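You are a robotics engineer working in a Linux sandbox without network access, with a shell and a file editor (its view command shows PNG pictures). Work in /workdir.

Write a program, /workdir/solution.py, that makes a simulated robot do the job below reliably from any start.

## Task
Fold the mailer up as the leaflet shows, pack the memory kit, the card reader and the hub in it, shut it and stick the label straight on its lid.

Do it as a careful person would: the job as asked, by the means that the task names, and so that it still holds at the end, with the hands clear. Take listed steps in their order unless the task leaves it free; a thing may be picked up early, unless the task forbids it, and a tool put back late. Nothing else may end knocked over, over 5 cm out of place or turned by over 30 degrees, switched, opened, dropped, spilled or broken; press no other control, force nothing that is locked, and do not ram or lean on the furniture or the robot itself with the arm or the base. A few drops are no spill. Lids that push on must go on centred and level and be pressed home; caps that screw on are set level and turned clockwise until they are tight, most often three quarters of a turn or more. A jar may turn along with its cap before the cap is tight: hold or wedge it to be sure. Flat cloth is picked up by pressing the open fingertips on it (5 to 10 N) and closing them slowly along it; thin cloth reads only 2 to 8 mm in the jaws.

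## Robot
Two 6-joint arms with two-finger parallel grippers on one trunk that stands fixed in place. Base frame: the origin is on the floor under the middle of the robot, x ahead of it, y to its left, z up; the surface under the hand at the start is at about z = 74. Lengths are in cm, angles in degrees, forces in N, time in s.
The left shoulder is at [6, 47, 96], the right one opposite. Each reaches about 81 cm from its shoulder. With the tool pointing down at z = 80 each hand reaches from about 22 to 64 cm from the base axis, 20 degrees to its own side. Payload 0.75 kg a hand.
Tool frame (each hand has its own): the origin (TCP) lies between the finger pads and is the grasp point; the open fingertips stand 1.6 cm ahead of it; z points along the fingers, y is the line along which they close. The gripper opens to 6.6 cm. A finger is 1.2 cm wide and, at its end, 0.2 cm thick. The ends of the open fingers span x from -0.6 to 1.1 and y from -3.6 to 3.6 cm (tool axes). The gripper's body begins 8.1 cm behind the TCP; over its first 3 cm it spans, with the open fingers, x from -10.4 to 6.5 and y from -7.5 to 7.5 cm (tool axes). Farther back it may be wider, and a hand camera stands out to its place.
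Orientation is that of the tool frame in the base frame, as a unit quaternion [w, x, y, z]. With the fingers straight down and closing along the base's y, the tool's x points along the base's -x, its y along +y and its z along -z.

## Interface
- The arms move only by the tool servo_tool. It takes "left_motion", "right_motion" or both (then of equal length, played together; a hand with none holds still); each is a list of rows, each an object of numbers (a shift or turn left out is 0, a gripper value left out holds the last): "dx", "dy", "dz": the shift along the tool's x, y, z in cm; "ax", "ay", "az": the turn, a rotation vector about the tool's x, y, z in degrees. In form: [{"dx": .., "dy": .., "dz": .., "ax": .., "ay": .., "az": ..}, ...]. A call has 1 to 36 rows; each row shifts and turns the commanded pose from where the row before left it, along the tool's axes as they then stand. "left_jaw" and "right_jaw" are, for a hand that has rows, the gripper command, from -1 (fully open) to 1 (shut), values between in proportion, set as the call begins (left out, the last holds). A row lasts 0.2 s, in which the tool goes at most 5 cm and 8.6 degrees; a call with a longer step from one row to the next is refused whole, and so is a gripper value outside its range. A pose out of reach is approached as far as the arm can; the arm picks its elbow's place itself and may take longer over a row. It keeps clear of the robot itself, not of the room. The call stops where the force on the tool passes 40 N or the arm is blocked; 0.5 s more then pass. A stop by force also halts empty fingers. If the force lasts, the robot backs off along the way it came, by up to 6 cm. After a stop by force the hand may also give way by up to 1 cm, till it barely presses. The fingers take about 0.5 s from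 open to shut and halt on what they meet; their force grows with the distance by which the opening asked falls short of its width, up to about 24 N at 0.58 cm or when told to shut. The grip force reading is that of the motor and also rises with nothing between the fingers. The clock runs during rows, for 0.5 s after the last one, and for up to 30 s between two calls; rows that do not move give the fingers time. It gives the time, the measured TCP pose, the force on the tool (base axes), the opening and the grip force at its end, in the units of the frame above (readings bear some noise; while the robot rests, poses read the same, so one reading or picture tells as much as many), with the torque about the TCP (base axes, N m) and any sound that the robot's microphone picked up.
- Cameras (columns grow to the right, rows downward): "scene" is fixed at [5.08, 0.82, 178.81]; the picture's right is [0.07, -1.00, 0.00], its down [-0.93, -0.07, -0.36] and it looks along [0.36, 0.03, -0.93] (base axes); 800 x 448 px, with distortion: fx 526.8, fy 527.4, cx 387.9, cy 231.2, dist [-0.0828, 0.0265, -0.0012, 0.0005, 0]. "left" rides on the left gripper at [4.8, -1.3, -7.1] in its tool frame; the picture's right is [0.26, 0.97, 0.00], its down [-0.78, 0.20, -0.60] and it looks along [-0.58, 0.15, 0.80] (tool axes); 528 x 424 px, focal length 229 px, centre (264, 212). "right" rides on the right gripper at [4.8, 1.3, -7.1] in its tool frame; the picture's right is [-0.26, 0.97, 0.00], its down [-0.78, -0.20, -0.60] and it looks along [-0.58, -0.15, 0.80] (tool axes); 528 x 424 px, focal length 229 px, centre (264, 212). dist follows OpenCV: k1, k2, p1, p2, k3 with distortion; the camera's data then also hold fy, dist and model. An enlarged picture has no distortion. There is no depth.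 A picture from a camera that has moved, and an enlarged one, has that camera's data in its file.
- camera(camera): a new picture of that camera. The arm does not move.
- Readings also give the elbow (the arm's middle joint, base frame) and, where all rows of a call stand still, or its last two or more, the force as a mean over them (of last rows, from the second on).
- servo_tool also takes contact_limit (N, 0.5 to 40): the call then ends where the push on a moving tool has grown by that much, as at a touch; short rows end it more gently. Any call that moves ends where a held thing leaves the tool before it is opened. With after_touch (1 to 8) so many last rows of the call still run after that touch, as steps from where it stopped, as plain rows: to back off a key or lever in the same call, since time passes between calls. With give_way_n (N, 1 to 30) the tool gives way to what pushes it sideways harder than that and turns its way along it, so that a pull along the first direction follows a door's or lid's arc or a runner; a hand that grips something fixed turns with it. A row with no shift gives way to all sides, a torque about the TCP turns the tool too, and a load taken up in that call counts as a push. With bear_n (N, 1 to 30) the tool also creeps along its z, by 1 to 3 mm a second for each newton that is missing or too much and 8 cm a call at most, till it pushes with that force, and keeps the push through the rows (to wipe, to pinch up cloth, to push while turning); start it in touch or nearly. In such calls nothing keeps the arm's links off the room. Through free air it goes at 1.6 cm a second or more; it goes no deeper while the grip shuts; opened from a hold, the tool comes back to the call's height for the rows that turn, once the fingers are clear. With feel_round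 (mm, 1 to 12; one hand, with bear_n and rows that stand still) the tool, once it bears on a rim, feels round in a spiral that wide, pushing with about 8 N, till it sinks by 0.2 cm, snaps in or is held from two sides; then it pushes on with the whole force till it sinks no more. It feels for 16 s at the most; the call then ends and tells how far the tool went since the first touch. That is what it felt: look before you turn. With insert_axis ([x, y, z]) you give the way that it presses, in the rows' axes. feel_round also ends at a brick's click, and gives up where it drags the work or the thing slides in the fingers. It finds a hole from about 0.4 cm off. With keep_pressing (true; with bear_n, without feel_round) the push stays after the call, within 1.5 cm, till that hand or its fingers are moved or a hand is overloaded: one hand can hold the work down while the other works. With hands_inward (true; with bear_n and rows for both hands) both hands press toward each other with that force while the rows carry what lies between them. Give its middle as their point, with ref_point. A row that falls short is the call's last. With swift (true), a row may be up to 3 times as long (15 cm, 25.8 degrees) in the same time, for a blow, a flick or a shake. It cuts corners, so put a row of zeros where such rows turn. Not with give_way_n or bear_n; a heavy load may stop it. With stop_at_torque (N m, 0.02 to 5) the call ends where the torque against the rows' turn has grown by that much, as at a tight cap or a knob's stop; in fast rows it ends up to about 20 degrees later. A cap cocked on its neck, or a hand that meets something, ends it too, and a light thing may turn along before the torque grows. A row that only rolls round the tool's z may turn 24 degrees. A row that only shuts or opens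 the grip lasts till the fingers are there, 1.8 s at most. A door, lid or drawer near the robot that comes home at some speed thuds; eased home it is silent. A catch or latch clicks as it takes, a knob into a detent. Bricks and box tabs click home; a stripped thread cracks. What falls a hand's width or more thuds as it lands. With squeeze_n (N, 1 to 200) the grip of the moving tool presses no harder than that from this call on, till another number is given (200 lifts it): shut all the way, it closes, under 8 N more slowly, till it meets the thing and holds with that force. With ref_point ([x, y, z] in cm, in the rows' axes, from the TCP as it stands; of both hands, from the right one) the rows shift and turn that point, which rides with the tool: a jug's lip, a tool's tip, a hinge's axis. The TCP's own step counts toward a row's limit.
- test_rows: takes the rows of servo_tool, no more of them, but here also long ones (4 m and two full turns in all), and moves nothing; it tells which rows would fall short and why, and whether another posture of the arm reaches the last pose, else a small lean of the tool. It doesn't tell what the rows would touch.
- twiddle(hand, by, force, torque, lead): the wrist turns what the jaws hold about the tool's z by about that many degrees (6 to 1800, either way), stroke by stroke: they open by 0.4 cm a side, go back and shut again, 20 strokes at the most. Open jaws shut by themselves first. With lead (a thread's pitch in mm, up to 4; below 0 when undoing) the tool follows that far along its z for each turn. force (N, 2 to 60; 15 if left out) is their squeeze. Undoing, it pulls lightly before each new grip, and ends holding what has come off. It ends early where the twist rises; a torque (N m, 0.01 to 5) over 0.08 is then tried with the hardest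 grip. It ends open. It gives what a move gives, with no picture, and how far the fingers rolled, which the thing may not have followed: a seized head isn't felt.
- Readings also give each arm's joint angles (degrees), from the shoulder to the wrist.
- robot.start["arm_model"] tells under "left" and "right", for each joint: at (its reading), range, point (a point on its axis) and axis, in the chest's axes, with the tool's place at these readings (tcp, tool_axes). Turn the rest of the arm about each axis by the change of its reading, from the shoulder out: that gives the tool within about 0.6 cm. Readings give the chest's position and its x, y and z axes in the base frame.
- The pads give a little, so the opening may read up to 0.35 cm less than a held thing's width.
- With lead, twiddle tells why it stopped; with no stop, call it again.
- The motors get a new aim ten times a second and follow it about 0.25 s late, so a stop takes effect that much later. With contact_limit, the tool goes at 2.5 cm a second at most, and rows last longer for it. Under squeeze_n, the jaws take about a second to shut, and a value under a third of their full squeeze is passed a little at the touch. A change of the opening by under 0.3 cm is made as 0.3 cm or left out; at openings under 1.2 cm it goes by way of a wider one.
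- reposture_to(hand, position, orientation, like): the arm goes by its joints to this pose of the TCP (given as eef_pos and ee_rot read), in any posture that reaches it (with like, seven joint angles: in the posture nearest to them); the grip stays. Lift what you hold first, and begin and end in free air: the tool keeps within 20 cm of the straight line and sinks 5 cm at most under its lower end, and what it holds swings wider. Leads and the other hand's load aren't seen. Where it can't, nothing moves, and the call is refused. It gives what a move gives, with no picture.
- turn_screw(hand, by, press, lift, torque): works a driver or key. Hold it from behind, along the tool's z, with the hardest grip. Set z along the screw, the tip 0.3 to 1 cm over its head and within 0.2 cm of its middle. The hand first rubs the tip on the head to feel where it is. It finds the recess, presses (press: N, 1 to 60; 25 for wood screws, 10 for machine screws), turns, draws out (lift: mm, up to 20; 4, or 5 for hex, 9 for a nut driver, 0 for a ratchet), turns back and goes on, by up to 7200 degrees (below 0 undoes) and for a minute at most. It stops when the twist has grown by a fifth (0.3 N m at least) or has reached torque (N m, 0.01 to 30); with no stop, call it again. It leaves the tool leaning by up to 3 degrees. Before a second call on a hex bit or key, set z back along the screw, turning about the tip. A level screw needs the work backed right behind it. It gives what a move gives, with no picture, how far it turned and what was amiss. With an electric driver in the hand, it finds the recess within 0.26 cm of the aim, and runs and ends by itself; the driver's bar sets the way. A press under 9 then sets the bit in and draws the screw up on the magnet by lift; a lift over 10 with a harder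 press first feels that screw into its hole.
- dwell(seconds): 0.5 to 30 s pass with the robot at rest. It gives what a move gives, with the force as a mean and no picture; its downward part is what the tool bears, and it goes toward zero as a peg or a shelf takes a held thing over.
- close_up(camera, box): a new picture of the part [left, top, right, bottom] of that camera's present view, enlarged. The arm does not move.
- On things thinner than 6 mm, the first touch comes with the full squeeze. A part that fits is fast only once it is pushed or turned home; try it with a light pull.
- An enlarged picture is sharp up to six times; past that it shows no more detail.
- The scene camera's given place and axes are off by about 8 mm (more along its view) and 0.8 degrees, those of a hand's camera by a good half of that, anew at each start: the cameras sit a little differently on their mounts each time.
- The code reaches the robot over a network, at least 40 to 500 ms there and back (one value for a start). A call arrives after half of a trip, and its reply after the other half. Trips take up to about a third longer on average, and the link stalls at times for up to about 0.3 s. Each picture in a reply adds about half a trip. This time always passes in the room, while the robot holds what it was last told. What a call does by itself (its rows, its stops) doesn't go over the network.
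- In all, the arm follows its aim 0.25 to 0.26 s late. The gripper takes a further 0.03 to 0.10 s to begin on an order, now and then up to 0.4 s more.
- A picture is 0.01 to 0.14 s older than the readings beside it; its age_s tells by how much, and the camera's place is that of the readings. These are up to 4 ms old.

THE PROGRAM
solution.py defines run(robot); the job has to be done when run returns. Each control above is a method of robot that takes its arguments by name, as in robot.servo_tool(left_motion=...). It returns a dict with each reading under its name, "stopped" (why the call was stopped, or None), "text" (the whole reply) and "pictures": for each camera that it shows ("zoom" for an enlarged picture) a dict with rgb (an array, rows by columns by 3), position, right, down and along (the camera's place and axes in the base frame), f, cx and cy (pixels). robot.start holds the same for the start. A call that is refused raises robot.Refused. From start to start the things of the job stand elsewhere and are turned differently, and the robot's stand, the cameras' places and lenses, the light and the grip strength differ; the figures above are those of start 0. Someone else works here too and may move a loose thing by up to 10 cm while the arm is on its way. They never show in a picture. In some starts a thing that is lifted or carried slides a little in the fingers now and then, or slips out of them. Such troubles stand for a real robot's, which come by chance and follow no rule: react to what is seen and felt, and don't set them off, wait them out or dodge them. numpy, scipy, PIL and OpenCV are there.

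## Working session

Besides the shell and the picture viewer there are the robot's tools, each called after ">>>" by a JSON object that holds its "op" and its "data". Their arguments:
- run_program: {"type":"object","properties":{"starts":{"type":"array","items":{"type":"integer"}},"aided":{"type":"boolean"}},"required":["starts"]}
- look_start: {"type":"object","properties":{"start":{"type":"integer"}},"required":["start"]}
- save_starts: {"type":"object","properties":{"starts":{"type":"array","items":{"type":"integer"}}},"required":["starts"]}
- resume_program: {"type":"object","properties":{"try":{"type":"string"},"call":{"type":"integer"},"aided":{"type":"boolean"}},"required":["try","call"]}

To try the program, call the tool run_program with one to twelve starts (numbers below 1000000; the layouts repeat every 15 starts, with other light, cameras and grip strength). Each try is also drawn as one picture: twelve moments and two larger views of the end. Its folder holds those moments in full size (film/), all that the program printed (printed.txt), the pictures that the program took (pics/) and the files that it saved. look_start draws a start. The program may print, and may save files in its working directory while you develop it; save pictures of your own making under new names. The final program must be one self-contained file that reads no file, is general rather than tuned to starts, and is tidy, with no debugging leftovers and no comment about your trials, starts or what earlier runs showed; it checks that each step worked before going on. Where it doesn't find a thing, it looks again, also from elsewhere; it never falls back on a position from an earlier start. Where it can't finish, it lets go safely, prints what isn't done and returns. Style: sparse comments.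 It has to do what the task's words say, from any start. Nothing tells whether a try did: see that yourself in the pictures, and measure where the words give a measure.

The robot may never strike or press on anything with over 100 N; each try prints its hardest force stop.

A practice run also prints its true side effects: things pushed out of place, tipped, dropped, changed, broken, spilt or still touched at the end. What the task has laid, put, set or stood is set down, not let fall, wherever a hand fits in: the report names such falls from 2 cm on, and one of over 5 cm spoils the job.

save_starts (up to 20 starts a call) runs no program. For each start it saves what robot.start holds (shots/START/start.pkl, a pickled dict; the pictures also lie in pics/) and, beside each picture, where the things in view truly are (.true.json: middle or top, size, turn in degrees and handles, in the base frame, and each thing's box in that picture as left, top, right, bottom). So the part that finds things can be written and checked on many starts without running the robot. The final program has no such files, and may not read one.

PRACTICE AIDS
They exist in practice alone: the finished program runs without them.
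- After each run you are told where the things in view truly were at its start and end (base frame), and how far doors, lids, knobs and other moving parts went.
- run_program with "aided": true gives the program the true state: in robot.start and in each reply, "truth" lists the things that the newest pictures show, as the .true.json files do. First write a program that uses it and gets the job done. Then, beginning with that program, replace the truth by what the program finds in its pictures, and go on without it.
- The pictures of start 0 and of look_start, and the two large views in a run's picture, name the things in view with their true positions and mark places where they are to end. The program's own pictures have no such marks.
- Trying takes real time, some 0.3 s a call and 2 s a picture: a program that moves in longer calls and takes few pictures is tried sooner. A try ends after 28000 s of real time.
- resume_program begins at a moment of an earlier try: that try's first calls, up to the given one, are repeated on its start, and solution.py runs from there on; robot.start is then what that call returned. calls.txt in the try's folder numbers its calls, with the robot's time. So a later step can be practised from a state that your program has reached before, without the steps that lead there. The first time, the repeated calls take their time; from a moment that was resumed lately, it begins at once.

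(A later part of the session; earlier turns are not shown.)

```bash
cd /workdir; cat dev/job.py
```

```text
SIDE={'left':-1,'right':1}
POSE_SD=dict(x=1.,y=1.,yaw=3.)
def outward(h,lean=0,tv=0,roll=0): return ori(90-SIDE[h]*(90+roll),SIDE[h]*lean,tv)
def across(h,lean=0,tv=0): return ori(-90,SIDE[h]*lean,tv)
class Job(Bot):
    def calibrate(s):
        s.frame(dict(x=34,y=4,yaw=-90))
        s.mv(free=True,jaw=dict(left=-1,right=-1),**{h:((SIDE[h]*30,-3,27),outward(h,15,0,45)) for h in HANDS})
        scene=s.scene_view(sd=(.8,.8)); st,score=search_mailer([scene],dict(x=37,y=3,yaw=-90),20,60)
        st,_=fit_mailer([scene],st,dict(x=5,y=5,yaw=10),(10,6,4,3)); log('scene',st,score)
        scene=s.scene_view(np.array([st['x'],st['y'],TABLE])+Rz(st['yaw'])@[0,7,0],48,(.8,.8))
        s.frame(dict(x=35,y=st['y']*.6,yaw=-90)); views={h:[] for h in HANDS}
        for u,v,w,lean,tv,roll in((16,-2,20,5,0,0),(15,-4,14,10,-15,60),(14,-2,11,30,-15,95),(13,4,10,30,0,10),(15,9,13,25,10,-45),(17,9,16,5,-5,-70),(17,2,9,-5,0,-15),(16,-2,14,20,-10,35)):
            s.mv(free=True,**{h:((SIDE[h]*u,v,w),outward(h,lean,tv,roll)) for h in HANDS})
            for h in HANDS: views[h].append(s.hand_view(h))
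        fingers={}
        for h,a in s.arm.items():
            grey=np.percentile([v.im[...,1] for v in views[h]],75,axis=0).astype(np.float32)
            a.fix[6:12],fingers[h]=fit_mount(views[h][0],grey,a.eye,a.width)
        x=np.r_[st['x'],st['y'],st['yaw'],s.arm['left'].fix,s.arm['right'].fix]; x0=np.r_[x[:3],np.zeros(30)]
        sd=np.r_[3,3,3,np.tile(np.r_[.7,.7,.7,3,3,3,MOUNT_SD,.3,.3,.3],2)]
        for wide in(True,False,False):
            data=[]
            for k,h in enumerate(HANDS):
                for v in views[h]:
                    v.pos0,v.R0,v.pivot=s.arm[h].camera(v.q); v.fix[:]=0; v.sd=np.repeat((4,2) if wide else (1,.5),3)
                    _,e=fit_mailer([v],st,{},(40,30,24,16,10,6,4,3) if wide else (16,10,6,4,3))
                    i,p,px,n,sg=e['found'][0]
                    if e['hits']>max(40,.35*e['of']) and e['rms']<1.3: data.append((k,v,p,px,n,sg))
            def residual(x):
                out=[(x-x0)/sd]+[2*fingers[h](x[9+15*k:15+15*k]) for k,h in enumerate(HANDS)]; G=Rz(x[2])
                for k,v,p,px,n,sg in data:
                    c,R,_=s.arm[HANDS[k]].camera(v.q,x[3+15*k:18+15*k]); out.append(((v.pixel((p@G.T+[x[0],x[1],TABLE]-c)@R)-px)*n).sum(1)/sg/2)
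                return np.concatenate(out)
            r=least_squares(residual,x,loss='soft_l1',x_scale=sd,max_nfev=15); x=r.x; st=dict(zip(('x','y','yaw'),x))
            for k,h in enumerate(HANDS): s.arm[h].fix=x[3+15*k:18+15*k].copy()
            log('cal',len(data),'%.2f'%np.median(np.abs(r.fun)),x[:3])
        for a in s.arm.values(): a.chain=a.corrected(a.fix); log(a.name,a.fix)
        s.st=st; s.frame(); _,e=fit_mailer([scene],st,{},(30,20,12,8,5,3)); s.scene_fix=scene.fix; log('scene fix',scene.fix,e['hits'],e['of'])
    def find(s,views,sd=POSE_SD):
        s.st,e=fit_mailer(views,s.st,sd,(16,10,6,4,3)); s.frame(); log('find',{k:round(v,1) for k,v in s.st.items() if k in sd},e['hits'],e['of'])
    def drag(s,goal):
        P={h:((SIDE[h]*13.3,0,.3),outward(h,20)) for h in HANDS}
        s.mv(free=True,jaw=dict(left=1,right=1),**{h:(np.add(p,[0,0,8]),R) for h,(p,R) in P.items()})
        s.land(**P); s.press(left=(0,0,-7),right=(0,0,-7))
        s.st.update(goal); s.frame(); s.mv(step=.8,**P); s.press(left=(0,0,0),right=(0,0,0))
        s.mv(step=1.5,jaw=dict(left=-1,right=-1),**{h:[(np.add(p,[0,0,3]),R),((SIDE[h]*16,0,12),R)] for h,(p,R) in P.items()})
        s.find([s.hand_view(h) for h in HANDS],dict(x=2,y=2,yaw=5))
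    def hold(s,h,p,R,width,force=15):
        s.tip(**{h:0}); s.mv(free=True,jaw={h:1-width/3.3},**{h:(np.add(p,[0,0,9]),R)})
        s.land(**{h:(p,R)}); s.press(**{h:(0,0,-force)})
    def unhold(s,h,to=None):
        s.press(**{h:(0,0,0)}); p,R=s.at(h); s.mv(free=True,**{h:[(p+[0,0,3],R)]+([to] if to else [])})
    def bear_down(s,h,arc,angle,goal):
        force=14; seen=[]
        for _ in range(24):
            a=angle(*s.at(h,True))
            if a>goal: return True
            seen.append(a)
            if len(seen)>6 and a<seen[-4]+.5: return
            force=np.clip(force+np.clip(30-np.linalg.norm(s.r[h+'_force']),-3,3),10,28); p,R,F=arc(a+5)
            if s.mv(rows=4,force={h:np.array(F)*force/np.linalg.norm(F)},**{h:(p,R)}): force-=8
    def lift_front(s,h='left',o='right',push=12):
        sd=SIDE[h]; a0=s.st.get('front',0); H=s.at(o); gap=min(6.4*cs(a0)[1],2); s.tip(**{h:sd*3.3}); u=sd*4.5
        def arc(a):
            c,n=cs(a); F=np.interp(a,[0,25,60],[push,push*.85,0])*np.interp(a0,[2,8],[1,.6]); N=np.interp(a,[a0,a0+8],[0,4.5])
            edge=on_panel(dict(front=min(a,90)),'front',u,np.interp(a,[25,60],[-11.4,-11.6]),0)-[0,0,np.interp(a,[50,90],[gap+.05,1.2])]
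            return edge if a<=90 else on_panel(dict(front=a),'front',u,np.interp(a,[90,130],[-10.6,-11]),0),outward(h,np.interp(a,[30,90],[0,22]),np.interp(a,[0,30],[-7,-2])),(0,F*c+N*n*np.interp(a,[132,145],[1,.6]),-F*n+N*c)
        def holder(a): return (*H,(0,-np.interp(a,[30,60,130],[arc(a0)[2][1]*.7,3,1]),-17))
        p,R,F=arc(a0); s.feel(h,p+[0,-1.6,0],R); s.mv(step=.3,**{h:(p+[0,-.6,0],R)}); s.mv(step=.3,force={h:F,o:holder(0)[2]},**{h:(p,R),o:(None,None)})
        top=28 if a0<4 else 135; s.path(steps(a0,top,3),**{h:arc,o:holder}); ask(s,'lifted','front')
        if top>90:
            s.bear_down(h,arc,lambda p,R:180-np.degrees(np.arcsin(np.clip((p[2]-.3)/5.6,0,1))),160); ask(s,'over','front')
            s.path(steps(168,110,6),**{h:lambda a:(*arc(a)[:2],(0,0,0))})
        p,R=s.at(h); s.mv(free=True,force={h:(0,0,0),o:(0,0,-17)},**{h:[(p+[0,-1.5,2],R),(p+[sd*2,-1.5,5],outward(h,20))],o:(None,None)})
    def front_wall(s,h='left',o='right'):
        sd=SIDE[h]; s.tip(**{h:sd*3.3}); s.mv(free=True,jaw={h:-1},**{h:((sd*8,-10,9),outward(h,10))}); s.hold(o,(-sd*1,5.8,.3),outward(o,38),6.6,17)
        for _ in range(4):
            s.lift_front(); sync(s,'rest','front')
            if s.st['front']>70: break
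        s.unhold(o,((-sd*14,2,14),outward(o,20))); s.mv(free=True,**{h:((sd*15,-2,13),outward(h,20))})
    def lid_tool(s,h,a,lean=0,tv=0): return Rz(-SIDE[h]*np.degrees(np.arctan(.35*max(cs(a)[0],0))))@outward(h,lean,tv)
    def prise_lid(s,h='left',o='right',push=10):
        sd=SIDE[h]; s.tip(**{h:-sd*3.3}); s.mv(free=True,jaw={h:-1},**{h:((sd*12,18,11),s.lid_tool(h,0,10))})
        H=((sd*2,-2,.4),outward(o,25,-8)); s.hold(o,*H,0,16)
        def arc(a):
            c,n=cs(a); N=np.interp(a,[0,14],[0,2.5]); al=min(a/2,14)
            return on_panel(dict(back=al,lid=a-al),'lid',sd*10.2,20.6)-[0,0,.2],s.lid_tool(h,a,0,np.interp(a,[0,30],[8,2])),(-sd*.33*push,-push*c-N*n,-push*n+N*c)
        p,R,F=arc(0); s.feel(h,p+[sd*.5,1.5,0],R); s.mv(step=.3,**{h:(p+[sd*.2,.6,0],R)})
        s.mv(step=.3,force={h:F,o:(sd*2,push*.65,-17)},**{h:(p,R),o:(None,None)})
        s.path(steps(0,48,3),**{h:arc}); ask(s,'prised','lid','back')
        s.mv(free=True,step=1.5,force={h:(0,0,0),o:(0,0,-16)},**{h:(s.at(h)[0]+[sd*1,3.5,.5],None),o:(None,None)})
    def raise_lid(s,h='left',o='right'):
        sd=SIDE[h]; s.tip(**{h:-sd*3.3}); a0=s.st['lid']+s.st.get('back',0); H=s.at(o); gap=min(9*cs(a0)[1],1.8)
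        def arc(a):
            c,n=cs(a); al=s.st.get('back',0)+np.interp(a,[a0,a0+20],[0,8]); N=np.interp(a,[a0,a0+15],[0,3]); F=np.interp(a,[0,50],[4,0])
            p=on_panel(dict(back=al,lid=a-al),'lid',sd*np.interp(a,[60,90],[10.4,8.3]),20.8,0)-[0,0,np.interp(a,[45,65,90],[gap,2,4.3])]
            return p,s.lid_tool(h,a,np.interp(a,[25,85],[0,25]),np.interp(a,[0,30],[8,0])),(-sd*.33*(F+N*n),-F*c-N*n,-F*n+N*c)
        p,R,F=arc(a0); s.land(**{h:(p+[sd*.4,1.3,0],R)}); s.mv(step=.4,force={h:F,o:(0,2,-16)},**{h:(p,R),o:(None,None)})
        s.path(steps(a0,90,3),**{h:arc}); ask(s,'raised','lid','back')
        p,R=s.at(h); s.tip(**{h:0})
        for w in (5,3.5,2,0): s.mv(jaw={h:1-w/3.3},**{h:(p+[0,-w/2-.15,0],R)})
        s.grip(**{h:1}); log('pinch',s.arm[h].width)
    def haul_back(s,h='left',o='right'):
        sd=SIDE[h]
        def at(a,la): return on_panel(dict(back=a,lid=la-a),'lid',sd*8.3,16.6),outward(h,25,90-la)
        def arc(a):
            c,n=cs(a); F=np.interp(a,[120,132],[0,1])
            return *at(a,np.interp(a,[10,55,105,120,135,150],[90,90,64,62,85,105])),(1-F)*np.interp(a,[8,20],[0,5])*np.array([0,-n,c])+F*np.array([0,0,-10])
        if s.path(steps(8,122,4),**{h:arc}): return
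        s.press(**{o:(0,0,0)}); p,R=s.at(o); s.mv(free=True,**{o:[(p+[-sd*1,0,2],R),(p+[-sd*18,0,8],R)]})
        s.path(steps(122,140,3),**{h:arc}); ask(s,'free','back','lid')
        s.bear_down(h,arc,lambda p,R:180-np.degrees(np.arcsin(np.clip((p[2]-.15-4.73*np.hypot(R[0,1],R[1,1]))/6.46,0,1))),160); ask(s,'over','back','lid')
        s.mv(step=1,force={h:(0,0,-12)},**{h:[at(166,la) for la in(100,90,80)]})
        s.path(steps(166,95,5),**{h:lambda a:(*at(a,np.interp(a,[95,130,166],[58,62,80])),(0,0,np.interp(a,[130,166],[0,-12])))})
        s.grip(**{h:-.2}); p,R=s.at(h); s.mv(free=True,**{h:(p+R@[5,0,-8],R)})
    def fold_ear(s,h,wall,top=172):
        sd=SIDE[h]; name='ear'+wall[0].upper()+'LR'[sd>0]; vs=1 if wall=='back' else -1; e0=s.st.get(name,0); s.tip(**{h:0})
        def arc(e,off=0,load=1):
            R,t=panel_frames({**s.st,name:e})[name]
            return R@[sd*12.7,vs*7.9,-.2-off]+t,Rz(-sd*vs*np.interp(e,[60,172],[0,24]))@outward(h,45),R[:,2]*load*np.interp(e,[e0,e0+20],[0,2.5])
        p,R,_=arc(e0,1.6); out=np.array([sd*4.,0,2])
        s.mv(free=True,jaw={h:1},**{h:[(np.r_[sd*18,s.at(h)[0][1],max(s.at(h)[0][2],7)],R),(p+out+[sd*1,0,3],R),(p+out,R),(p,R)]})
        s.mv(step=.5,**{h:arc(e0)[:2]})
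        for a0,a1 in((e0,90),(90,top)): s.path(steps(a0,a1,5),**{h:arc}); ask(s,'ear %d'%a1,name)
        s.path(steps(top,80,8),**{h:lambda e:arc(e,.3,0)}); s.mv(free=True,**{h:(s.at(h)[0]+[sd*7,0,4],None)})
        sync(s,'rest',name,wall)
    def prise_side(s,h,o,push=8):
        sd=SIDE[h]; n='LR'[sd>0]; s.tip(**{h:-sd*3.3}); s.mv(free=True,jaw={h:-1},**{h:((sd*22,0,10),across(h))})
        def arc(a):
            c,k=cs(a); N=np.interp(a,[0,12],[0,3.3]); F=np.interp(a,[0,35,60],[push,push,push*.6])
            return on_panel({'inner'+n:a},'inner'+n,sd*22.3,0)-[0,0,np.interp(a,[0,60],[.2,.4])],across(h,np.interp(a,[0,14],[7,0])),(-sd*(F*c+N*k),0,-F*k+N*c)
        p,R,F=arc(0); s.feel(h,p+[sd*1.4,0,0],R); s.mv(step=.3,**{h:(p+[sd*.4,0,0],R)}); s.mv(step=.3,force={h:F,o:(sd*5,0,-17)},**{h:(p,R),o:(None,None)}); look(s,'touch',h)
        a=45; s.path(steps(0,a,3),**{h:arc})
        while a<64 and s.at(h,True)[0][2]<4.3: s.path(steps(a,a+3,1.5),**{h:arc}); a+=3
        look(s,'side %d %s'%(a,s.at(h,True)[0]),h)
        p,R=s.at(h); s.mv(free=True,step=1.5,force={h:(0,0,0),o:(0,0,-17)},**{h:(p+[sd*3,0,1.5],across(h,10)),o:(None,None)})
        look(s,'rest',h,update=True)
    def raise_side(s,h,o):
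        sd=SIDE[h]; n='LR'[sd>0]; s.tip(**{h:-sd*3.3}); c0=s.st['inner'+n]; c1=10+c0/.56; gap=min(6.2*cs(c0)[1]-.1,1.8)
        def arc(a):
            g={'outer'+n:max(a,0),'top'+n:np.interp(a,[-10,14,40],[0,10,6]),'inner'+n:np.interp(a,[-10,14,40],[c0,c1,c1-5])}; t=sum(g.values())
            edge=on_panel(g,'inner'+n,sd*22.7,0,0)-[0,0,gap]; face=on_panel(g,'inner'+n,sd*(22.7-gap),0,0)
            return edge if t<90 else face,across(h,np.interp(t,[60,100],[8,15])),np.interp(a,[-10,10,30,70],[0,1,.7,.5])*np.array([-sd*4,0,1.5])
        p,R,_=arc(-10); s.land(**{h:(p+[sd*1.3,0,0],R)}); s.mv(step=.5,**{h:(p,R)})
        for a0,a1 in((-10,10),(10,25),(25,70)): s.path(steps(a0,a1,2.5),**{h:arc}); look(s,'outer %d'%a1,h)
        s.path(steps(70,35,6),**{h:lambda a:(arc(a)[0]+[sd*(70-a)/12,0,0],arc(a)[1],(0,0,0))}); s.mv(free=True,**{h:(s.at(h)[0]+[sd*2,0,5],None)}); look(s,'rest',h,update=True)
    def tuck_ears(s,h):
        sd=SIDE[h]; R=outward(h,45); s.tip(**{h:0}); s.mv(free=True,jaw={h:1-4/3.3},**{h:[((sd*16,0,9),R),((sd*13,0,2.7),R)]})
        s.mv(step=.6,force={h:(-sd*3,0,0)},**{h:((sd*7.2,0,2.7),R)}); look(s,'tucked',h); s.mv(step=.6,force={h:(0,0,0)},**{h:((sd*12,0,2.7),R)}); s.mv(free=True,**{h:((sd*17,0,8),R)}); look(s,'rest',h,update=True)
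    def hold_floor(s,o):
        sd=SIDE[o]; s.mv(free=True,**{o:((sd*8,-1,14),across(o))}); s.hold(o,(sd*3,-1,.3),across(o),4,17)
    def brace(s,o):
        sd=SIDE[o]; R=Rz(-sd*8)@outward(o,60); s.tip(**{o:0}); p=np.array([sd*5.8,.4,5.9])
        s.mv(free=True,jaw={o:-1},**{o:[((sd*4,-1,9),None),((sd*8,0,12),None),(p+[0,0,5],R)]}); s.land(**{o:(p,R)})
        s.press(**{o:(0,0,-12)}); look(s,'on ears %s'%s.at(o,True)[0],o)
        for w in steps(6.6,.4,1.3): s.mv(jaw={o:1-w/3.3},force={o:(0,0,-15)},**{o:((*p[:2],np.interp(w,[.4,6.6],[5,5.9])),R)})
        look(s,'brace %.1f %s'%(s.arm[o].width,s.at(o,True)[0]),o); s.mv(rows=3,jaw={o:1-1.6/3.3},force={o:(0,0,-12)},**{o:((*p[:2],5.3),R)}); look(s,'back off %.1f'%s.arm[o].width,o)
    def steady(s,o):
        sd=SIDE[o]; R=outward(o,55); s.tip(**{o:0}); p=np.array([sd*8.2,0,6.6])
        s.mv(free=True,jaw={o:-.5},**{o:[((sd*4,-1,9),None),((sd*8,0,11),None),(p+[0,0,4],R)]}); s.land(**{o:(p,R)}); s.press(**{o:(0,0,-13)}); look(s,'steady',o)
    def roll_side(s,h,o,first):
        sd=SIDE[h]; n='LR'[sd>0]; a0=s.st['outer'+n]; c0=s.st['inner'+n]; c1=10+c0/.56; t0=a0+c0; t1=96+c0+(c1-c0)*.35; t2=104+c1; t3=178+c1
        def shape(t):
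            a=np.interp(t,[t0,t1],[a0,91]); b=np.interp(t,[t0,t1,t2,t3],[0,5,13,87]); lean=np.interp(t,[185,t3,240,270],[35,20,0,4])
            d=np.interp(t,[t1,t2,t3,240],[1.7,1.9,2.8,4.6]); F,c=panel_frames({'outer'+n:a,'top'+n:b,'inner'+n:t-a-b})['inner'+n]; p=F@[sd*(16.5+d),0,0]+c
            edge=F@[sd*22.7,0,0]+c
            if t<80: p[2]=max(p[2],edge[2]-3.3); p[0]=edge[0]-sd*(edge[2]-p[2])*.2
            if t>240: p[2]=shape(240)[0][2]
            N=np.interp(t,[t0,t1,t2,t2+15,225,245],[0,3,22/d,19/d,19/d,0]); T=np.interp(t,[t1,t2],[0,.25])*N
            return p,across(h,lean,np.interp(t,[150,205],[0,-10])),F@[sd*T,0,N]*[np.interp(t,[180,195],[1,0]),1,1],(9.48-sd*p[0])/cs(lean)[0]
        s.unhold(o); s.brace(o) if first else s.steady(o); look(s,'',h,update=True); save(s,'brace'+n)
        p,R,_,_=shape(t0); s.tip(**{h:sd*1.8}); s.mv(free=True,jaw={h:1-3.6/3.3},**{h:[(p+[sd*2.5,0,6],R),(p+[sd*2,0,0],R)]}); s.mv(step=.5,**{h:(p,R)})
        for b0,b1 in((t0,90),(90,t1),(t1,t2),(t2,t2+12)): s.path(steps(b0,b1,3),**{h:shape}); look(s,'roll %d %s'%(b1,s.at(h,True)[0]),h)
        T=np.r_[t2+12,steps(t2+12,218,13),229,240,250,260,270]
        for b0,b1 in zip(T,T[1:]):
            w=shape(b1)[3]; s.tip(**{h:sd*w/2}); s.path(steps(b0,b1,3),jaw={h:1-w/3.3},**{h:shape}); look(s,'roll %d w %.1f %.1f'%(b1,w,s.arm[h].width),h)
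        s.grip(**{h:1}); s.tip(**{h:0}); p=s.at(h)[0]; s.clicks=0
        for lift,push in((.4,10),(.4,14),(.6,16)):
            s.mv(force={h:(0,0,0)},**{h:(p+[0,0,lift],across(h,8+10*lift,-10))}); look(s,'up %.2f'%s.arm[h].width,h)
            s.mv(force={h:(0,0,-push)},**{h:(p+[0,0,-.4],across(h,0,-10))}); look(s,'down %.2f'%s.arm[h].width,h)
            if s.clicks>1: break
        s.mv(force={h:(0,0,0)},**{h:(s.at(h,True)[0],None)}); s.grip(**{h:-.1}); s.mv(free=True,**{h:(s.at(h)[0]+[0,1.2,7],None)}); s.press(**{o:(0,0,0)}); s.mv(free=True,**{o:[(s.at(o)[0]+[0,0,z],None) for z in(1,2,3,7)]})
        s.mv(free=True,jaw=dict(left=-1,right=-1),**{k:((SIDE[k]*16,0,14),outward(k,20)) for k in HANDS}); look(s,'done',h); look(s,'',o,update=True)
    def park(s): s.mv(free=True,jaw=dict(left=-1,right=-1),**{k:((SIDE[k]*17,-2,15),outward(k,20)) for k in HANDS})
    def seat(s,h,force=18,u=8.5,v=0,width=5,lean=55):
        sd=SIDE[h]; R=outward(h,lean); s.tip(**{h:0}); p=np.array([sd*u,v,6.66+.5*cs(lean)[1]])
        s.mv(free=True,jaw={h:1-width/3.3},**{h:(p+[0,0,4],R)}); s.land(**{h:(p,R)}); s.press(**{h:(0,0,-force)})
    def move_box(s,goal,h='left'):
        sd=SIDE[h]; R=outward(h,5); p=np.array([sd*3,-5.45,5.]); s.tip(**{h:0})
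        s.mv(free=True,jaw={h:0},**{h:(p+[0,-1,9],R)}); s.land(**{h:(p,R)}); s.grip(**{h:1}); log('wall',s.arm[h].width)
        s.st.update(goal); s.frame(); s.mv(step=1,**{h:(p,R)}); s.grip(**{h:0}); s.mv(free=True,**{h:(p+[0,0,8],R)})
    def fold_wing(s,h,o):
        sd=SIDE[h]; n='wing'+'LR'[sd>0]; L0=s.st['lid']; s.tip(**{h:0})
        def arc(w,off=0,load=1):
            R,t=panel_frames({**s.st,n:max(w,0),'lid':np.interp(w,[-10,14,50,90,130,175,190],[L0,-10,-14,-30,-52,-68,-76])})[n]
            W=[50,90,130,175]; return R@[sd*13,17.2,-.2-off]+t,Rz(-sd*np.interp(w,W,[0,5,15,20]))@outward(h,np.interp(w,W,[55,50,42,32])),R[:,2]*load*np.interp(w,[-10,14,40],[0,4.5,4])
        p,R,_=arc(-10,2.2); s.mv(free=True,jaw={h:1},**{h:[((sd*20,0,14),R),(p+[sd*6,0,1],R),(p,R)]})
        s.hold(o,(sd*2.5,-.5,.3),outward(o,18,-6),1.5,20); s.mv(step=.5,**{h:arc(-10)[:2]})
        for a0,a1 in((-10,14),(14,50),(50,90),(90,130),(130,175)): s.path(steps(a0,a1,4),**{h:arc}); ask(s,'wing %d'%a1,n,'lid',one=True)
        s.path(steps(175,80,8),**{h:lambda w:arc(w,.5,0)}); s.mv(free=True,**{h:(s.at(h)[0]+[sd*7,-2,2],None)})
        s.unhold(o); s.mv(free=True,**{o:(s.at(o)[0]+[0,-2,7],None)}); s.park(); sync(s,'rest',n,'lid')
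    def fold_flap(s,h='left',o='right',top=114):
        sd=SIDE[h]; L0=s.st['lid']+s.st['back']-90; g={**s.st,'back':90}
        def at(L,tilt): return on_panel({**g,'lid':L,'flap':0},'flap',-sd*1,22.6,.35),outward(h,np.interp(tilt,[20,50],[12,5]),-tilt)
        s.seat(o,15); p,R=at(L0,20); s.tip(**{h:sd*3.3})
        s.mv(free=True,jaw={h:-1},**{h:[((sd*12,0,20),R),(p-R[:,2]*7+[0,-.5,0],R)]}); s.mv(step=1,**{h:(p+[0,-.5,0],R)}); ask(s,'in','flap','lid',one=True)
        for w in(5.2,3.8,2.4,1.2,0): s.tip(**{h:sd*w/2}); s.mv(jaw={h:1-w/3.3},force={h:(0,3,0)},**{h:(p,R)})
        s.grip(**{h:1}); ask(s,'forked %.1f'%s.arm[h].width,'flap','lid',one=True)
        def arc(k,load=1): return *at(L0+k*(-62-L0),20+k*(top-75)),np.array([0,3,-3*k])*load
        for k0,k1 in((0,.5),(.5,1)): s.path(steps(k0,k1,.06),**{h:arc}); ask(s,'flap %.1f'%k1,'flap','lid',one=True)
        s.path(steps(1,.25,.1),**{h:lambda k:arc(k,0)}); s.grip(**{h:0}); p,R=s.at(h); s.mv(free=True,**{h:(p-R[:,2]*9,R)})
        s.unhold(o); s.park(); sync(s,'rest','flap','lid')
    def shut(s,h='left',o='right'):
        sd=SIDE[h]; L0=s.st['lid']+s.st['back']-90; f0=s.st['flap']; s.tip(**{h:-sd*3.3})
        def arc(t):
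            L=np.interp(t,[L0,38,50,70,110],[L0,38,44,49,89]); f=np.interp(t,[L0,0,50,70,79,110],[f0,f0+6,f0+6,112,110,90]); g=dict(back=90,lid=L,flap=f)
            c,n=cs(f); d=np.sqrt(6.6**2-(5.*n)**2)-5.*c; d=np.interp(t,[38,50],[-1.2,d]) if t<=79 else np.interp(t,[79,90,110],[d,5.9,4.6])
            A=on_panel(g,'lid' if d>0 else 'flap',0,22.25-d+.1*np.sign(d),0); B=on_panel(g,'flap',0,27.1,0); B[2]=max(B[2],7.5)
            tilt=np.degrees(np.arcsin(np.clip((B[2]-A[2])/6.6,-1,1))); tilt=np.interp(t,[L0,0,30,46,50],[-15,0,8,8,tilt]) if t<=79 else np.interp(t,[79,110],[tilt,3])
            return A,outward(h,np.interp(t,[20,45],[18,10]),tilt),np.array([0,np.interp(t,[L0,0,38,50,70,110],[0,-4,-1.5,-1.5,0,0]),np.interp(t,[L0,0,38,110],[0,-3,-5,-8])])
        s.seat(o,19,8.7,-2,4.2); look(s,'seat',o); p,R,_=arc(L0)
        s.mv(free=True,jaw={h:-1},**{h:[((sd*12,0,20),R),(p-R[:,2]*8+[0,1,0],R)]}); s.mv(step=1,**{h:(p+[0,1,0],R)}); s.mv(step=.5,**{h:(p,R)})
        T=[L0,0,22,38,50,60,70,79,87,110]; H=s.at(o)
        for t0,t1 in zip(T,T[1:]):
            if t0==79: s.press(**{o:(0,0,0)}); s.mv(free=True,**{o:(H[0]+[-sd*5,0,2],None)}); H=None
            stop=s.path(steps(t0,t1,4 if t1<=38 else 1.5),**{h:arc},**({o:lambda t:(*H,(0,-.7*arc(t)[2][1],-19))} if H else {})); look(s,'shut %d'%t1,o)
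            if stop or abs(tr(s,'mailer')['centre'][0]-s.st['x'])>2.5: return
        s.press(**{h:(0,0,0)}); s.mv(free=True,**{h:(s.at(h)[0]+[0,0,8],None)}); s.park(); look(s,'rest',update=True)
```

```bash
cd /workdir; cat dev/vis.py dev/kin.py dev/plan.py dev/dry.py dev/dbg.py dev/mk.sh dev/l.sh dev/lf.sh dev/ls.sh dev/mont.py; ls runs | tail -20; cat runs/062_start3/log.txt
```

```text
class View:
    """A picture with its camera; fix = turn (deg) about pivot and shift (cm) that correct the camera's place."""
    def __init__(s,pic,pivot=None,sd=(.8,.8)):
        s.pic=pic; s.rgb=pic['rgb']; s.pos0=np.array(pic['position'],float)
        u,_,vt=np.linalg.svd(np.array([pic['right'],pic['down'],pic['along']],float).T); s.R0=u@vt
        s.pivot=s.pos0 if pivot is None else np.array(pivot); s.fix=np.zeros(6); s.sd=np.repeat(sd,3)
        im=cv2.GaussianBlur(s.rgb.astype(np.float32),(0,0),.8); L=np.log(im+8)
        s.im=im; s.red=L[...,0]-L[...,1]; s.blue=L[...,2]-L[...,1]; s.diff=im[...,0]-im[...,1]
        ramp=lambda x,a,b:np.clip((x-a)/(b-a),0,1)
        lit=ramp(im[...,1],28,42)
        s.card=ramp(s.red,0,.05)*ramp(s.red,.45,.35)*ramp(s.blue,-.04,-.09)*ramp(s.blue,-.65,-.5)*lit
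        s.mat=ramp(s.red,-.02,-.07)*ramp(s.red,-.6,-.45)*ramp(s.blue,.12,.05)*lit
    def place(s,fix=None):
        fix=s.fix if fix is None else fix; S=cv2.Rodrigues(np.radians(fix[:3]))[0]
        return s.pivot+S@(s.pos0-s.pivot)+fix[3:],S@s.R0
    def local(s,P,fix=None):
        p,R=s.place(fix); return (P-p)@R
    def pixel(s,Q):
        c=s.pic; z=np.maximum(Q[...,2],.5); x,y=Q[...,0]/z,Q[...,1]/z
        if 'dist' in c:
            k1,k2,p1,p2,k3=c['dist']; r=np.minimum(x*x+y*y,1.5); k=1+r*(k1+r*(k2+r*k3))
            x,y=x*k+2*p1*x*y+p2*(r+2*x*x),y*k+p1*(r+2*y*y)+2*p2*x*y
        return np.stack([c['cx']-.5+c['f']*x,c['cy']-.5+c.get('fy',c['f'])*y],-1)
    def project(s,P,fix=None): return s.pixel(s.local(P,fix))
    def sample(s,im,px):
        px=np.asarray(px,np.float32); q=px.reshape(len(px),-1,2)
        return cv2.remap(im,q[...,0],q[...,1],cv2.INTER_LINEAR).reshape(px.shape[:-1]+im.shape[2:])
    def fill(s,mask,P,value=1):
        Q=s.local(P); near=Q[:,2]<1
        if near.all(): return
        if near.any():
            a,b=Q[near][:,None],Q[~near][None]
            Q=np.vstack([Q[~near],(a+(b-a)*((1-a[...,2])/(b[...,2]-a[...,2]))[...,None]).reshape(-1,3)])
        cv2.fillConvexPoly(mask,cv2.convexHull(np.int32(np.round(s.pixel(Q)*8))),value,shift=3)
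NAMES=list(PANELS)
def _edges():
    out=[]
    for i,n in enumerate(NAMES):
        A=np.array(PANELS[n][3],float)
        for a,b in zip(A,np.roll(A,-1,0)):
            L=np.linalg.norm(b-a); k=max(1,int(L/.45)); t=(b-a)/L; o=np.array([t[1],-t[0]]); o*=np.sign(o@(a-A.mean(0)))
            out+=[(i,*(a+(b-a)*(j+.5)/k),*t,*o) for j in range(k)]
    out=np.array(out); u,v=np.abs(out[:,1]),out[:,2]
    return out[~((u>22.6)&(np.abs(np.abs(v)-2.8)<1.2)|(v<-11.7)&(u<1.3))]
EDGES=_edges()
def mailer_frames(st):
    G=Rz(st['yaw']); c=np.array([st['x'],st['y'],TABLE]); T=panel_frames(st)
    return np.array([G@T[n][0] for n in NAMES]),np.array([G@T[n][1]+c for n in NAMES])
TABLE=74.
def mailer_mask(view,st):
    mask=np.zeros(view.rgb.shape[:2],np.uint8)
    for n,R,t in zip(NAMES,*mailer_frames(st)):
        view.fill(mask,np.array([(u,v,w) for u,v in PANELS[n][3] for w in(0,.3)])@R.T+t)
    return mask
def outline(view,st):
    R,t=mailer_frames(st); i=EDGES[:,0].astype(int); z=np.zeros((len(i),1))
    world=lambda p:np.einsum('nij,nj->ni',R[i],p)+t[i]
    p=np.hstack([EDGES[:,1:3],z+.15]); Q=view.local(world(p)); px=view.pixel(Q)
    d=view.project(world(p+.1*np.hstack([EDGES[:,3:5],z])))-px
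    n=np.c_[d[:,1],-d[:,0]]/(np.linalg.norm(d,axis=1)[:,None]+1e-9)
    n*=np.sign(((view.project(world(p+.1*np.hstack([EDGES[:,5:7],z])))-px)*n).sum(1)+1e-9)[:,None]
    p[:,2]+=.15*np.sign(((view.project(world(p+[0,0,.1]))-px)*n).sum(1)); px=view.project(world(p))
    mask=mailer_mask(view,st).astype(np.float32); h,w=mask.shape
    ok=(Q[:,2]>2)&(px>3).all(1)&(px<[w-4,h-4]).all(1)&(view.sample(mask,px[:,None]+n[:,None]*np.array([2,3.5])[:,None]).max(1)<.3)
    return i[ok],p[ok],px[ok],n[ok],Q[ok,2]/view.pic['f']
def find_edges(view,px,n,reach):
    k=np.arange(-reach-4,reach+5.); line=px[:,None]+n[:,None]*k[:,None]
    card,mat,diff=(view.sample(im,line) for im in(view.card,view.mat,view.diff))
    j=np.arange(4,len(k)-4)
    score=np.minimum((card[:,j-2]+card[:,j-3])/2,(mat[:,j+2]+mat[:,j+3])/2)
    best=((score>.6)*((diff[:,j-1]-diff[:,j+1])+30)/(1+(k[j]/reach)**2*2)).argmax(1); r=np.arange(len(px))
    w=best[:,None]+4+np.arange(-2,3); g=np.maximum(diff[r[:,None],w-1]-diff[r[:,None],w+1],0)**2+1e-6
    return (g*k[w]).sum(1)/g.sum(1),score[r,best]>.6
def fit_mailer(views,st,sd,reaches=(24,16,10,6,4,3)):
    """Fits the entries of st named in sd, and the views' fixes, to the card's outline against the mat."""
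    keys=list(sd); st={**dict.fromkeys(keys,0.),**st}; m=len(keys)
    x0=np.r_[[st[k] for k in keys],np.concatenate([v.fix for v in views])]; x=x0.copy()
    prior=np.r_[[sd[k] for k in keys],np.concatenate([v.sd for v in views])]
    state=lambda x:{**st,**dict(zip(keys,x))}
    for reach in reaches:
        found=[]; total=0
        for v in views:
            i,p,px,n,size=outline(v,state(x)); total+=len(i)
            d,ok=find_edges(v,px,n,reach) if len(i) else (np.zeros(0),np.zeros(0,bool))
            found.append((i[ok],p[ok],(px+n*d[:,None])[ok],n[ok],np.hypot(.5,.04/size[ok])))
        def residual(x):
            R,t=mailer_frames(state(x))
            return np.concatenate([((v.project(np.einsum('nij,nj->ni',R[i],p)+t[i],x[m+6*k:m+6*k+6])-px)*n).sum(1)/s for k,(v,(i,p,px,n,s)) in enumerate(zip(views,found))])
        r=residual(x); J=np.array([(residual(x+e)-r)/.01 for e in np.eye(len(x))*.01]).T; dx=np.zeros(len(x))
        for _ in range(6):
            w=1/(1+((r+J@dx)/(reach/2.5))**2)/(reach/3)**2/4
            H=J.T@(J*w[:,None])+np.diag(prior**-2.); dx=-np.linalg.solve(H,J.T@(w*r)+(x-x0)/prior**2)
        x+=dx
        for k,v in enumerate(views): v.fix=x[m+6*k:m+6*k+6].copy()
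    err=np.sqrt(np.diag(np.linalg.inv(H))); r=residual(x)
    return state(x),dict(zip(keys,err),hits=int((np.abs(r)<2).sum()),of=total,rms=np.sqrt(np.mean(np.minimum(r*r,9))) if len(r) else 9,cam=err[m:],found=found)
FINGER=np.array([[1.59,1.56,-2],[.81,.04,1.68],[-.17,0,1.6],[-1.42,.33,-2]])
def finger_outline(width):
    out=[]
    for side in(1,-1):
        for a,b,n,t0,t1 in zip(FINGER,FINGER[1:],(16,5,16),(0,.15,0),(1,.9,1)):
            out+=[[*((a+(b-a)*t+[0,width/2,0])*[1,side,1]),*((b-a)*[1,side,1]),side] for t in t0+(t1-t0)*(np.arange(n)+.5)/n]
    return np.array(out)
MOUNT_SD=np.repeat([.4,.5],3)
def fit_mount(view,grey,eye,width):
    """How the hand camera sits on the gripper, from the open fingers' dark outline; returns the fix and its residual function."""
    S=finger_outline(width); x=np.zeros(6); r=np.arange(len(S))
    proj=lambda x,P:view.pixel((P-eye[0]-x[3:])@Rv(x[:3])@eye[1])
    for reach in(44,36,30,20,12,8,5,3):
        px=proj(x,S[:,:3]); t=proj(x,S[:,:3]+.01*S[:,3:6])-px; n=np.c_[-t[:,1],t[:,0]]*S[:,6:]; n/=np.linalg.norm(n,axis=1)[:,None]
        k=np.arange(-reach-4,reach+5.); g=view.sample(grey,px[:,None]+n[:,None]*k[:,None]); j=np.arange(4,len(k)-4)
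        step=(g[:,j+2]-g[:,j-2])*(g[:,j-3]<75)*(g[:,j+3]>85); best=(step/(1+(k[j]/reach)**2)).argmax(1)
        w=best[:,None]+4+np.arange(-2,3); e=np.maximum(g[r[:,None],w+1]-g[r[:,None],w-1],0)**2+1e-6
        ok=step[r,best]>35; px=px+n*((e*k[w]).sum(1)/e.sum(1))[:,None]
        res=lambda x,ok=ok,px=px,n=n:((proj(x,S[ok,:3])-px[ok])*n[ok]).sum(1)/.7
        x=least_squares(lambda x:np.r_[res(x),x/MOUNT_SD],x,loss='soft_l1',f_scale=reach/3,max_nfev=8).x
    return x,res
def search_mailer(views,st,span,turn,step=1.):
    """Best place for the mailer on a grid about st, by card inside its outline and mat outside."""
    c=np.array([st['x'],st['y'],TABLE]); R,t=mailer_frames(st); probes=[]
    for v in views:
        i,p,px,n,_=outline(v,st); k=slice(None,None,max(1,len(i)//90))
        if not len(i): continue
        P=(np.einsum('nij,nj->ni',R[i],p)+t[i])[k]; d=n[k]@v.place()[1][:,:2].T*.7*step
        probes.append((v,v.card-v.mat,np.vstack([P-d,P+d])-c,np.repeat([1.,-1],len(P))))
    g=np.arange(-span,span+.01,step); shifts=np.array([(x,y,0) for x in g for y in g]); best=(-1e9,0,0)
    for a in np.arange(-turn,turn+.01,3*step):
        score=sum(v.sample(im,v.project((P@Rz(a).T+c)[None]+shifts[:,None]))@sg for v,im,P,sg in probes)
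        best=max(best,(score.max(),a,score.argmax()))
    return {**st,'x':st['x']+shifts[best[2],0],'y':st['y']+shifts[best[2],1],'yaw':st['yaw']+best[1]},best[0]/sum(len(p[3]) for p in probes)
class Chain:
    """Forward and inverse kinematics of one arm, joint angles in degrees."""
    def __init__(s, model, chest):
        keep=[0,1,3,4,5,6]
        s.at=np.array(model['at'])[keep]; s.range=np.array(model['range'])[keep]
        s.point=np.array(model['point'])[keep]+chest
        s.axis=np.array(model['axis'])[keep]; s.axis/=np.linalg.norm(s.axis,axis=1)[:,None]
        s.tcp=np.array(model['tcp'])+chest
        u,_,vt=np.linalg.svd(np.array(model['tool_axes']).T); s.R=u@vt
    def frames(s,q):
        R=np.eye(3); t=np.zeros(3); pts=[]; axs=[]
        for a,p,d in zip(s.axis,s.point,np.radians(q-s.at)):
            pts.append(R@p+t); axs.append(R@a)
            S=cv2.Rodrigues(a*d)[0]; t=t+R@(p-S@p); R=R@S
        return R@s.tcp+t,R@s.R,np.array(pts),np.array(axs)
    def fk(s,q): return s.frames(q)[:2]
    def jac(s,q):
        p,R,pts,axs=s.frames(q)
        return np.vstack([np.cross(axs,p-pts).T*np.pi/180,axs.T])
    def ik(s,pose,q):
        q=np.array(q,float)
        for _ in range(30):
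            p,R,pts,axs=s.frames(q)
            e=np.r_[pose[0]-p,rv(pose[1]@R.T)]
            if np.abs(e).max()<1e-3: break
            J=np.vstack([np.cross(axs,p-pts).T*np.pi/180,axs.T])
            d=np.linalg.solve(J.T@J+1e-5*np.eye(6),J.T@e)
            q=np.clip(q+d*min(1,20/np.abs(d).max()),s.range[:,0]+2,s.range[:,1]-2)
        return q
# offline pose checks
import sys; sys.path.insert(0,'/workdir/dev')
for f in ('base','kin','model'): exec(open(f'/workdir/dev/{f}.py').read())
from scipy.spatial import cKDTree
ST=pickle.load(open('/workdir/shots/3/start.pkl','rb'))
CH={h:Chain(ST['arm_model'][h],np.array(ST['chest position'])) for h in('left','right')}
def check(ang,c=(36,4),yaw=-90,lim=1.5,**hands):
    # hands: left=(tcp in mailer frame, R, width)
    W={}; s=''
    for h,(p,R,w) in hands.items():
        parts={k:v@R.T+p for k,v in hand_parts(h,w).items()}; W[h]=np.vstack(list(parts.values()))
        G=Rz(yaw); pb=G@p+[*c,74]; q=CH[h].ik((pb,G@R),CH[h].at); e=np.linalg.norm(CH[h].fk(q)[0]-pb)
        s+=f' {h[0]}: q{q.round(0)}'+(f' SHORT {e:.1f}' if e>.05 else '')
        for k,v in parts.items():
            s+=''.join(f' {k}/{n} {d:.1f}' for n,d in panel_distance(v,ang).items() if d<(lim if k[0]!='f' else .3))
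            B=v@G.T+[*c,74]; d=np.maximum(B[:,0]-19,B[:,2]-84).min()
            if d<lim: s+=f' {k}/platform {d:.1f}'
            if k[0]!='f' and v[:,2].min()<3: s+=f' {k}/table {v[:,2].min():.1f}'
    if len(W)>1: s+=' hands %.1f'%cKDTree(W['left']).query(W['right'])[0].min()
    return s
SIDE={'left':-1,'right':1}
def outward(h,lean=0,tv=0,roll=0): return ori(90-SIDE[h]*(90+roll),SIDE[h]*lean,tv)
T=lambda p,R,w=0,y=0:(np.array(p)-R@[.32,y,1.6],R,w)
def across(h,lean=0,tv=0,az=90): return ori(az,SIDE[h]*lean,tv)
# dry run: perfect tracking, reports reach and clearances per source line
import sys,glob
for f in ('base','kin','model','vis','mot','job'): exec(compile(open(f'/workdir/dev/{f}.py').read(),f,'exec'))
from scipy.spatial import cKDTree
def log(*a): pass
look=ask=sync=save=lambda *a,**k:None
ST=pickle.load(open('/workdir/shots/3/start.pkl','rb'))
BOX=dict(front=89,back=89,outerL=90,outerR=90,topL=94,topR=94,innerL=86,innerR=86,earFL=90,earFR=90,earBL=90,earBR=90,lid=-35)
class Dry(Job):
    def __init__(s,**st):
        s.robot=type('R',(),dict(start=ST)); Bot.__init__(s,s.robot); s.r=dict(ST); s.st.update(st); s.frame(); s.out={}; s.clicks=2
    def play(s,paths,forces,jaw=None,free=False,**kw):
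        f=sys._getframe(); 
        while f.f_code.co_filename=='mot' or f.f_code.co_name=='play': f=f.f_back
        o=s.out.setdefault('%s:%d'%(f.f_code.co_name,f.f_lineno),{})
        for h,j in (jaw or {}).items(): s.arm[h].width=(1-j)*3.3
        for i in range(len(next(iter(paths.values())))):
            for h,v in paths.items():
                a=s.arm[h]; p,R=v[i]; q0=a.aim; a.short=0; a.step((s.c+s.G@(p-R@a.tip),s.G@R),forces[h][i]); a.q=a.aim.copy()
                o['short '+h]=min(o.get('short '+h,9),2.2-a.short*10 if a.short>.1 else 9)
                m=np.minimum(a.aim-a.chain.range[:,0],a.chain.range[:,1]-a.aim); k=f'lim {h}{m.argmin()}'; o[k]=min(o.get(k,99),m.min()-3)
                if np.abs(a.aim-q0).max()>25: o['jump '+h]=-np.abs(a.aim-q0).max()
            W={}
            for h,a in s.arm.items():
                p,R=a.pose(); W[h]=np.vstack(list(hand_parts(h,a.width).values()))[::3]@R.T+p
                if h in paths:
                    o['plat '+h]=min(o.get('plat '+h,9),np.hypot(np.maximum(W[h][:,0]-19,0),np.maximum(W[h][:,2]-83.3,0)).min()-1.5)
            o['hands']=min(o.get('hands',9),cKDTree(W['left']).query(W['right'])[0].min())
    def find(s,*a,**k): pass
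    def hand_view(s,*a,**k): pass
    def feel(s,h,p,R): s.land(**{h:(np.r_[p[:2],0],R)})
    def report(s,tag=''):
        bad=[k+' '+' '.join('%s %.1f'%(n,v if n[0]!='s' else (2.2-v)/10) for n,v in o.items() if v<1.5) for k,o in s.out.items() if min(o.values())<1.5]
        print(tag,'; '.join(bad) or 'ok'); s.out={}
import sys
for f in ('base','kin','model','vis'): exec(open(f'/workdir/dev/{f}.py').read())
def draw(v,st,sc=1):
    im=cv2.resize(v.rgb,None,fx=sc,fy=sc); i,p,px,n,_=outline(v,st)
    for q in px: cv2.circle(im,tuple(np.int32(((q+.5)*sc-.5)*8)),6,(255,0,255),-1,cv2.LINE_AA,3)
    return im
def show(ims,cols,sc=1):
    h=max(i.shape[0] for i in ims); w=max(i.shape[1] for i in ims)
    ims=[np.pad(i,((0,h-i.shape[0]),(0,w-i.shape[1]),(0,0))) for i in ims]; ims+=[ims[0]*0]*(-len(ims)%cols)
    cv2.imwrite('/tmp/a.png',cv2.resize(np.vstack([np.hstack(ims[i:i+cols]) for i in range(0,len(ims),cols)]),None,fx=sc,fy=sc,interpolation=cv2.INTER_AREA)[...,::-1])
def runlog(n):
    import glob; return pickle.load(open(glob.glob('/workdir/runs/%s*/log.pkl'%n)[0],'rb'))
cd /workdir/dev; cat base.py kin.py model.py vis.py mot.py job.py ex.py $@ > ../solution.py
d=$(ls -d /workdir/runs/* | sort | tail -1); sed 's/| l.*//; s/t[0-9.]* (\[/([/; s/, 74.1\]/]/; s/np.float64//g; s/(the readings are from.*//' $d/log.txt
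d=$(ls -d /workdir/runs/* | sort | tail -1); sed 's/t[0-9.]* (\[/([/; s/np.float64//g; s/(the readings are from.*//' $d/log.txt | cut -c1-170 | grep -v '^ ([^=]*$'
for d in $(ls -d /workdir/runs/* | sort | tail -$1); do echo "## $(basename $d)"; sed 's/| l.*//; s/t[0-9.]* (\[/([/; s/, 74.1\]/]/; s/np.float64//g; s/(the readings are from.*//' $d/log.txt | grep -E "${2:-.}" | cut -c1-${3:-200}; done
import sys
from PIL import Image, ImageDraw
# usage: mont.py out cols scale files...
out,cols,sc=sys.argv[1],int(sys.argv[2]),float(sys.argv[3])
fs=sys.argv[4:]
ims=[Image.open(f).convert('RGB') for f in fs]
ims=[i.resize((int(i.width*sc),int(i.height*sc)),Image.LANCZOS) for i in ims]
w=max(i.width for i in ims);h=max(i.height for i in ims)
W=Image.new('RGB',(w*cols,h*((len(ims)+cols-1)//cols)))
d=ImageDraw.Draw(W)
for k,i in enumerate(ims):
    W.paste(i,((k%cols)*w,(k//cols)*h)); d.text(((k%cols)*w+3,(k//cols)*h+3),fs[k].split('/')[-1][:-4],fill=(255,0,255))
W.save(out)
048_start3
049_start3
050_start3
051_start3
052_start3
053_start3
054_start3
055_start0
055_start1
055_start2
055_start4
055_start5
055_start6
056_start3
057_start3
058_start3
059_start3
060_start3
061_start3
062_start3
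 t819.7 ([34.1, 4.4, 74.1], -94.0, 0) front=90 back=90 lid=-44 flap=128 | l[0.  0.1 0.4] F[ 3.  5. -1.] r[-0.   0.   0.2] F[ 1. -0. -5.]
seat t828.3 ([34.3, 4.6, 74.1], -94.0, 0) lid=-39 | l[-0.   0.   0.4] F[ 3.  3. -2.] r[-0.3  0.   0.1] F[ 3. -1. 22.]
shut 0 t837.8 ([34.3, 4.6, 74.1], -94.0, 0) lid=12 flap=67 | l[ 0.3 -0.9 -0.4] F[4. 5. 1.] r[-0.1  0.3  0. ] F[ 2. -2. 20.]
shut 22 t840.2 ([34.3, 4.6, 74.1], -94.0, 0) lid=33 | l[ 0.1 -0.8 -0.7] F[4. 5. 2.] r[-0.1  0.4 -0. ] F[ 2. -1. 22.]
shut 38 t842.4 ([34.3, 4.6, 74.1], -94.0, 0) lid=45 | l[ 0.  -0.6 -0.5] F[1. 1. 4.] r[ 0.1  0.4 -0.3] F[ 6. -1. 22.]
shut 50 t845.0 ([38.4, 4.1, 74.1], -98.0, 0) lid=62 flap=73 | l[ 0.3 -0.8 -0.8] F[5. 3. 1.] r[ 1.1 -0.  -2.5] F[-2.  1.  2.]
== saved shut call 576 t 845.0
```

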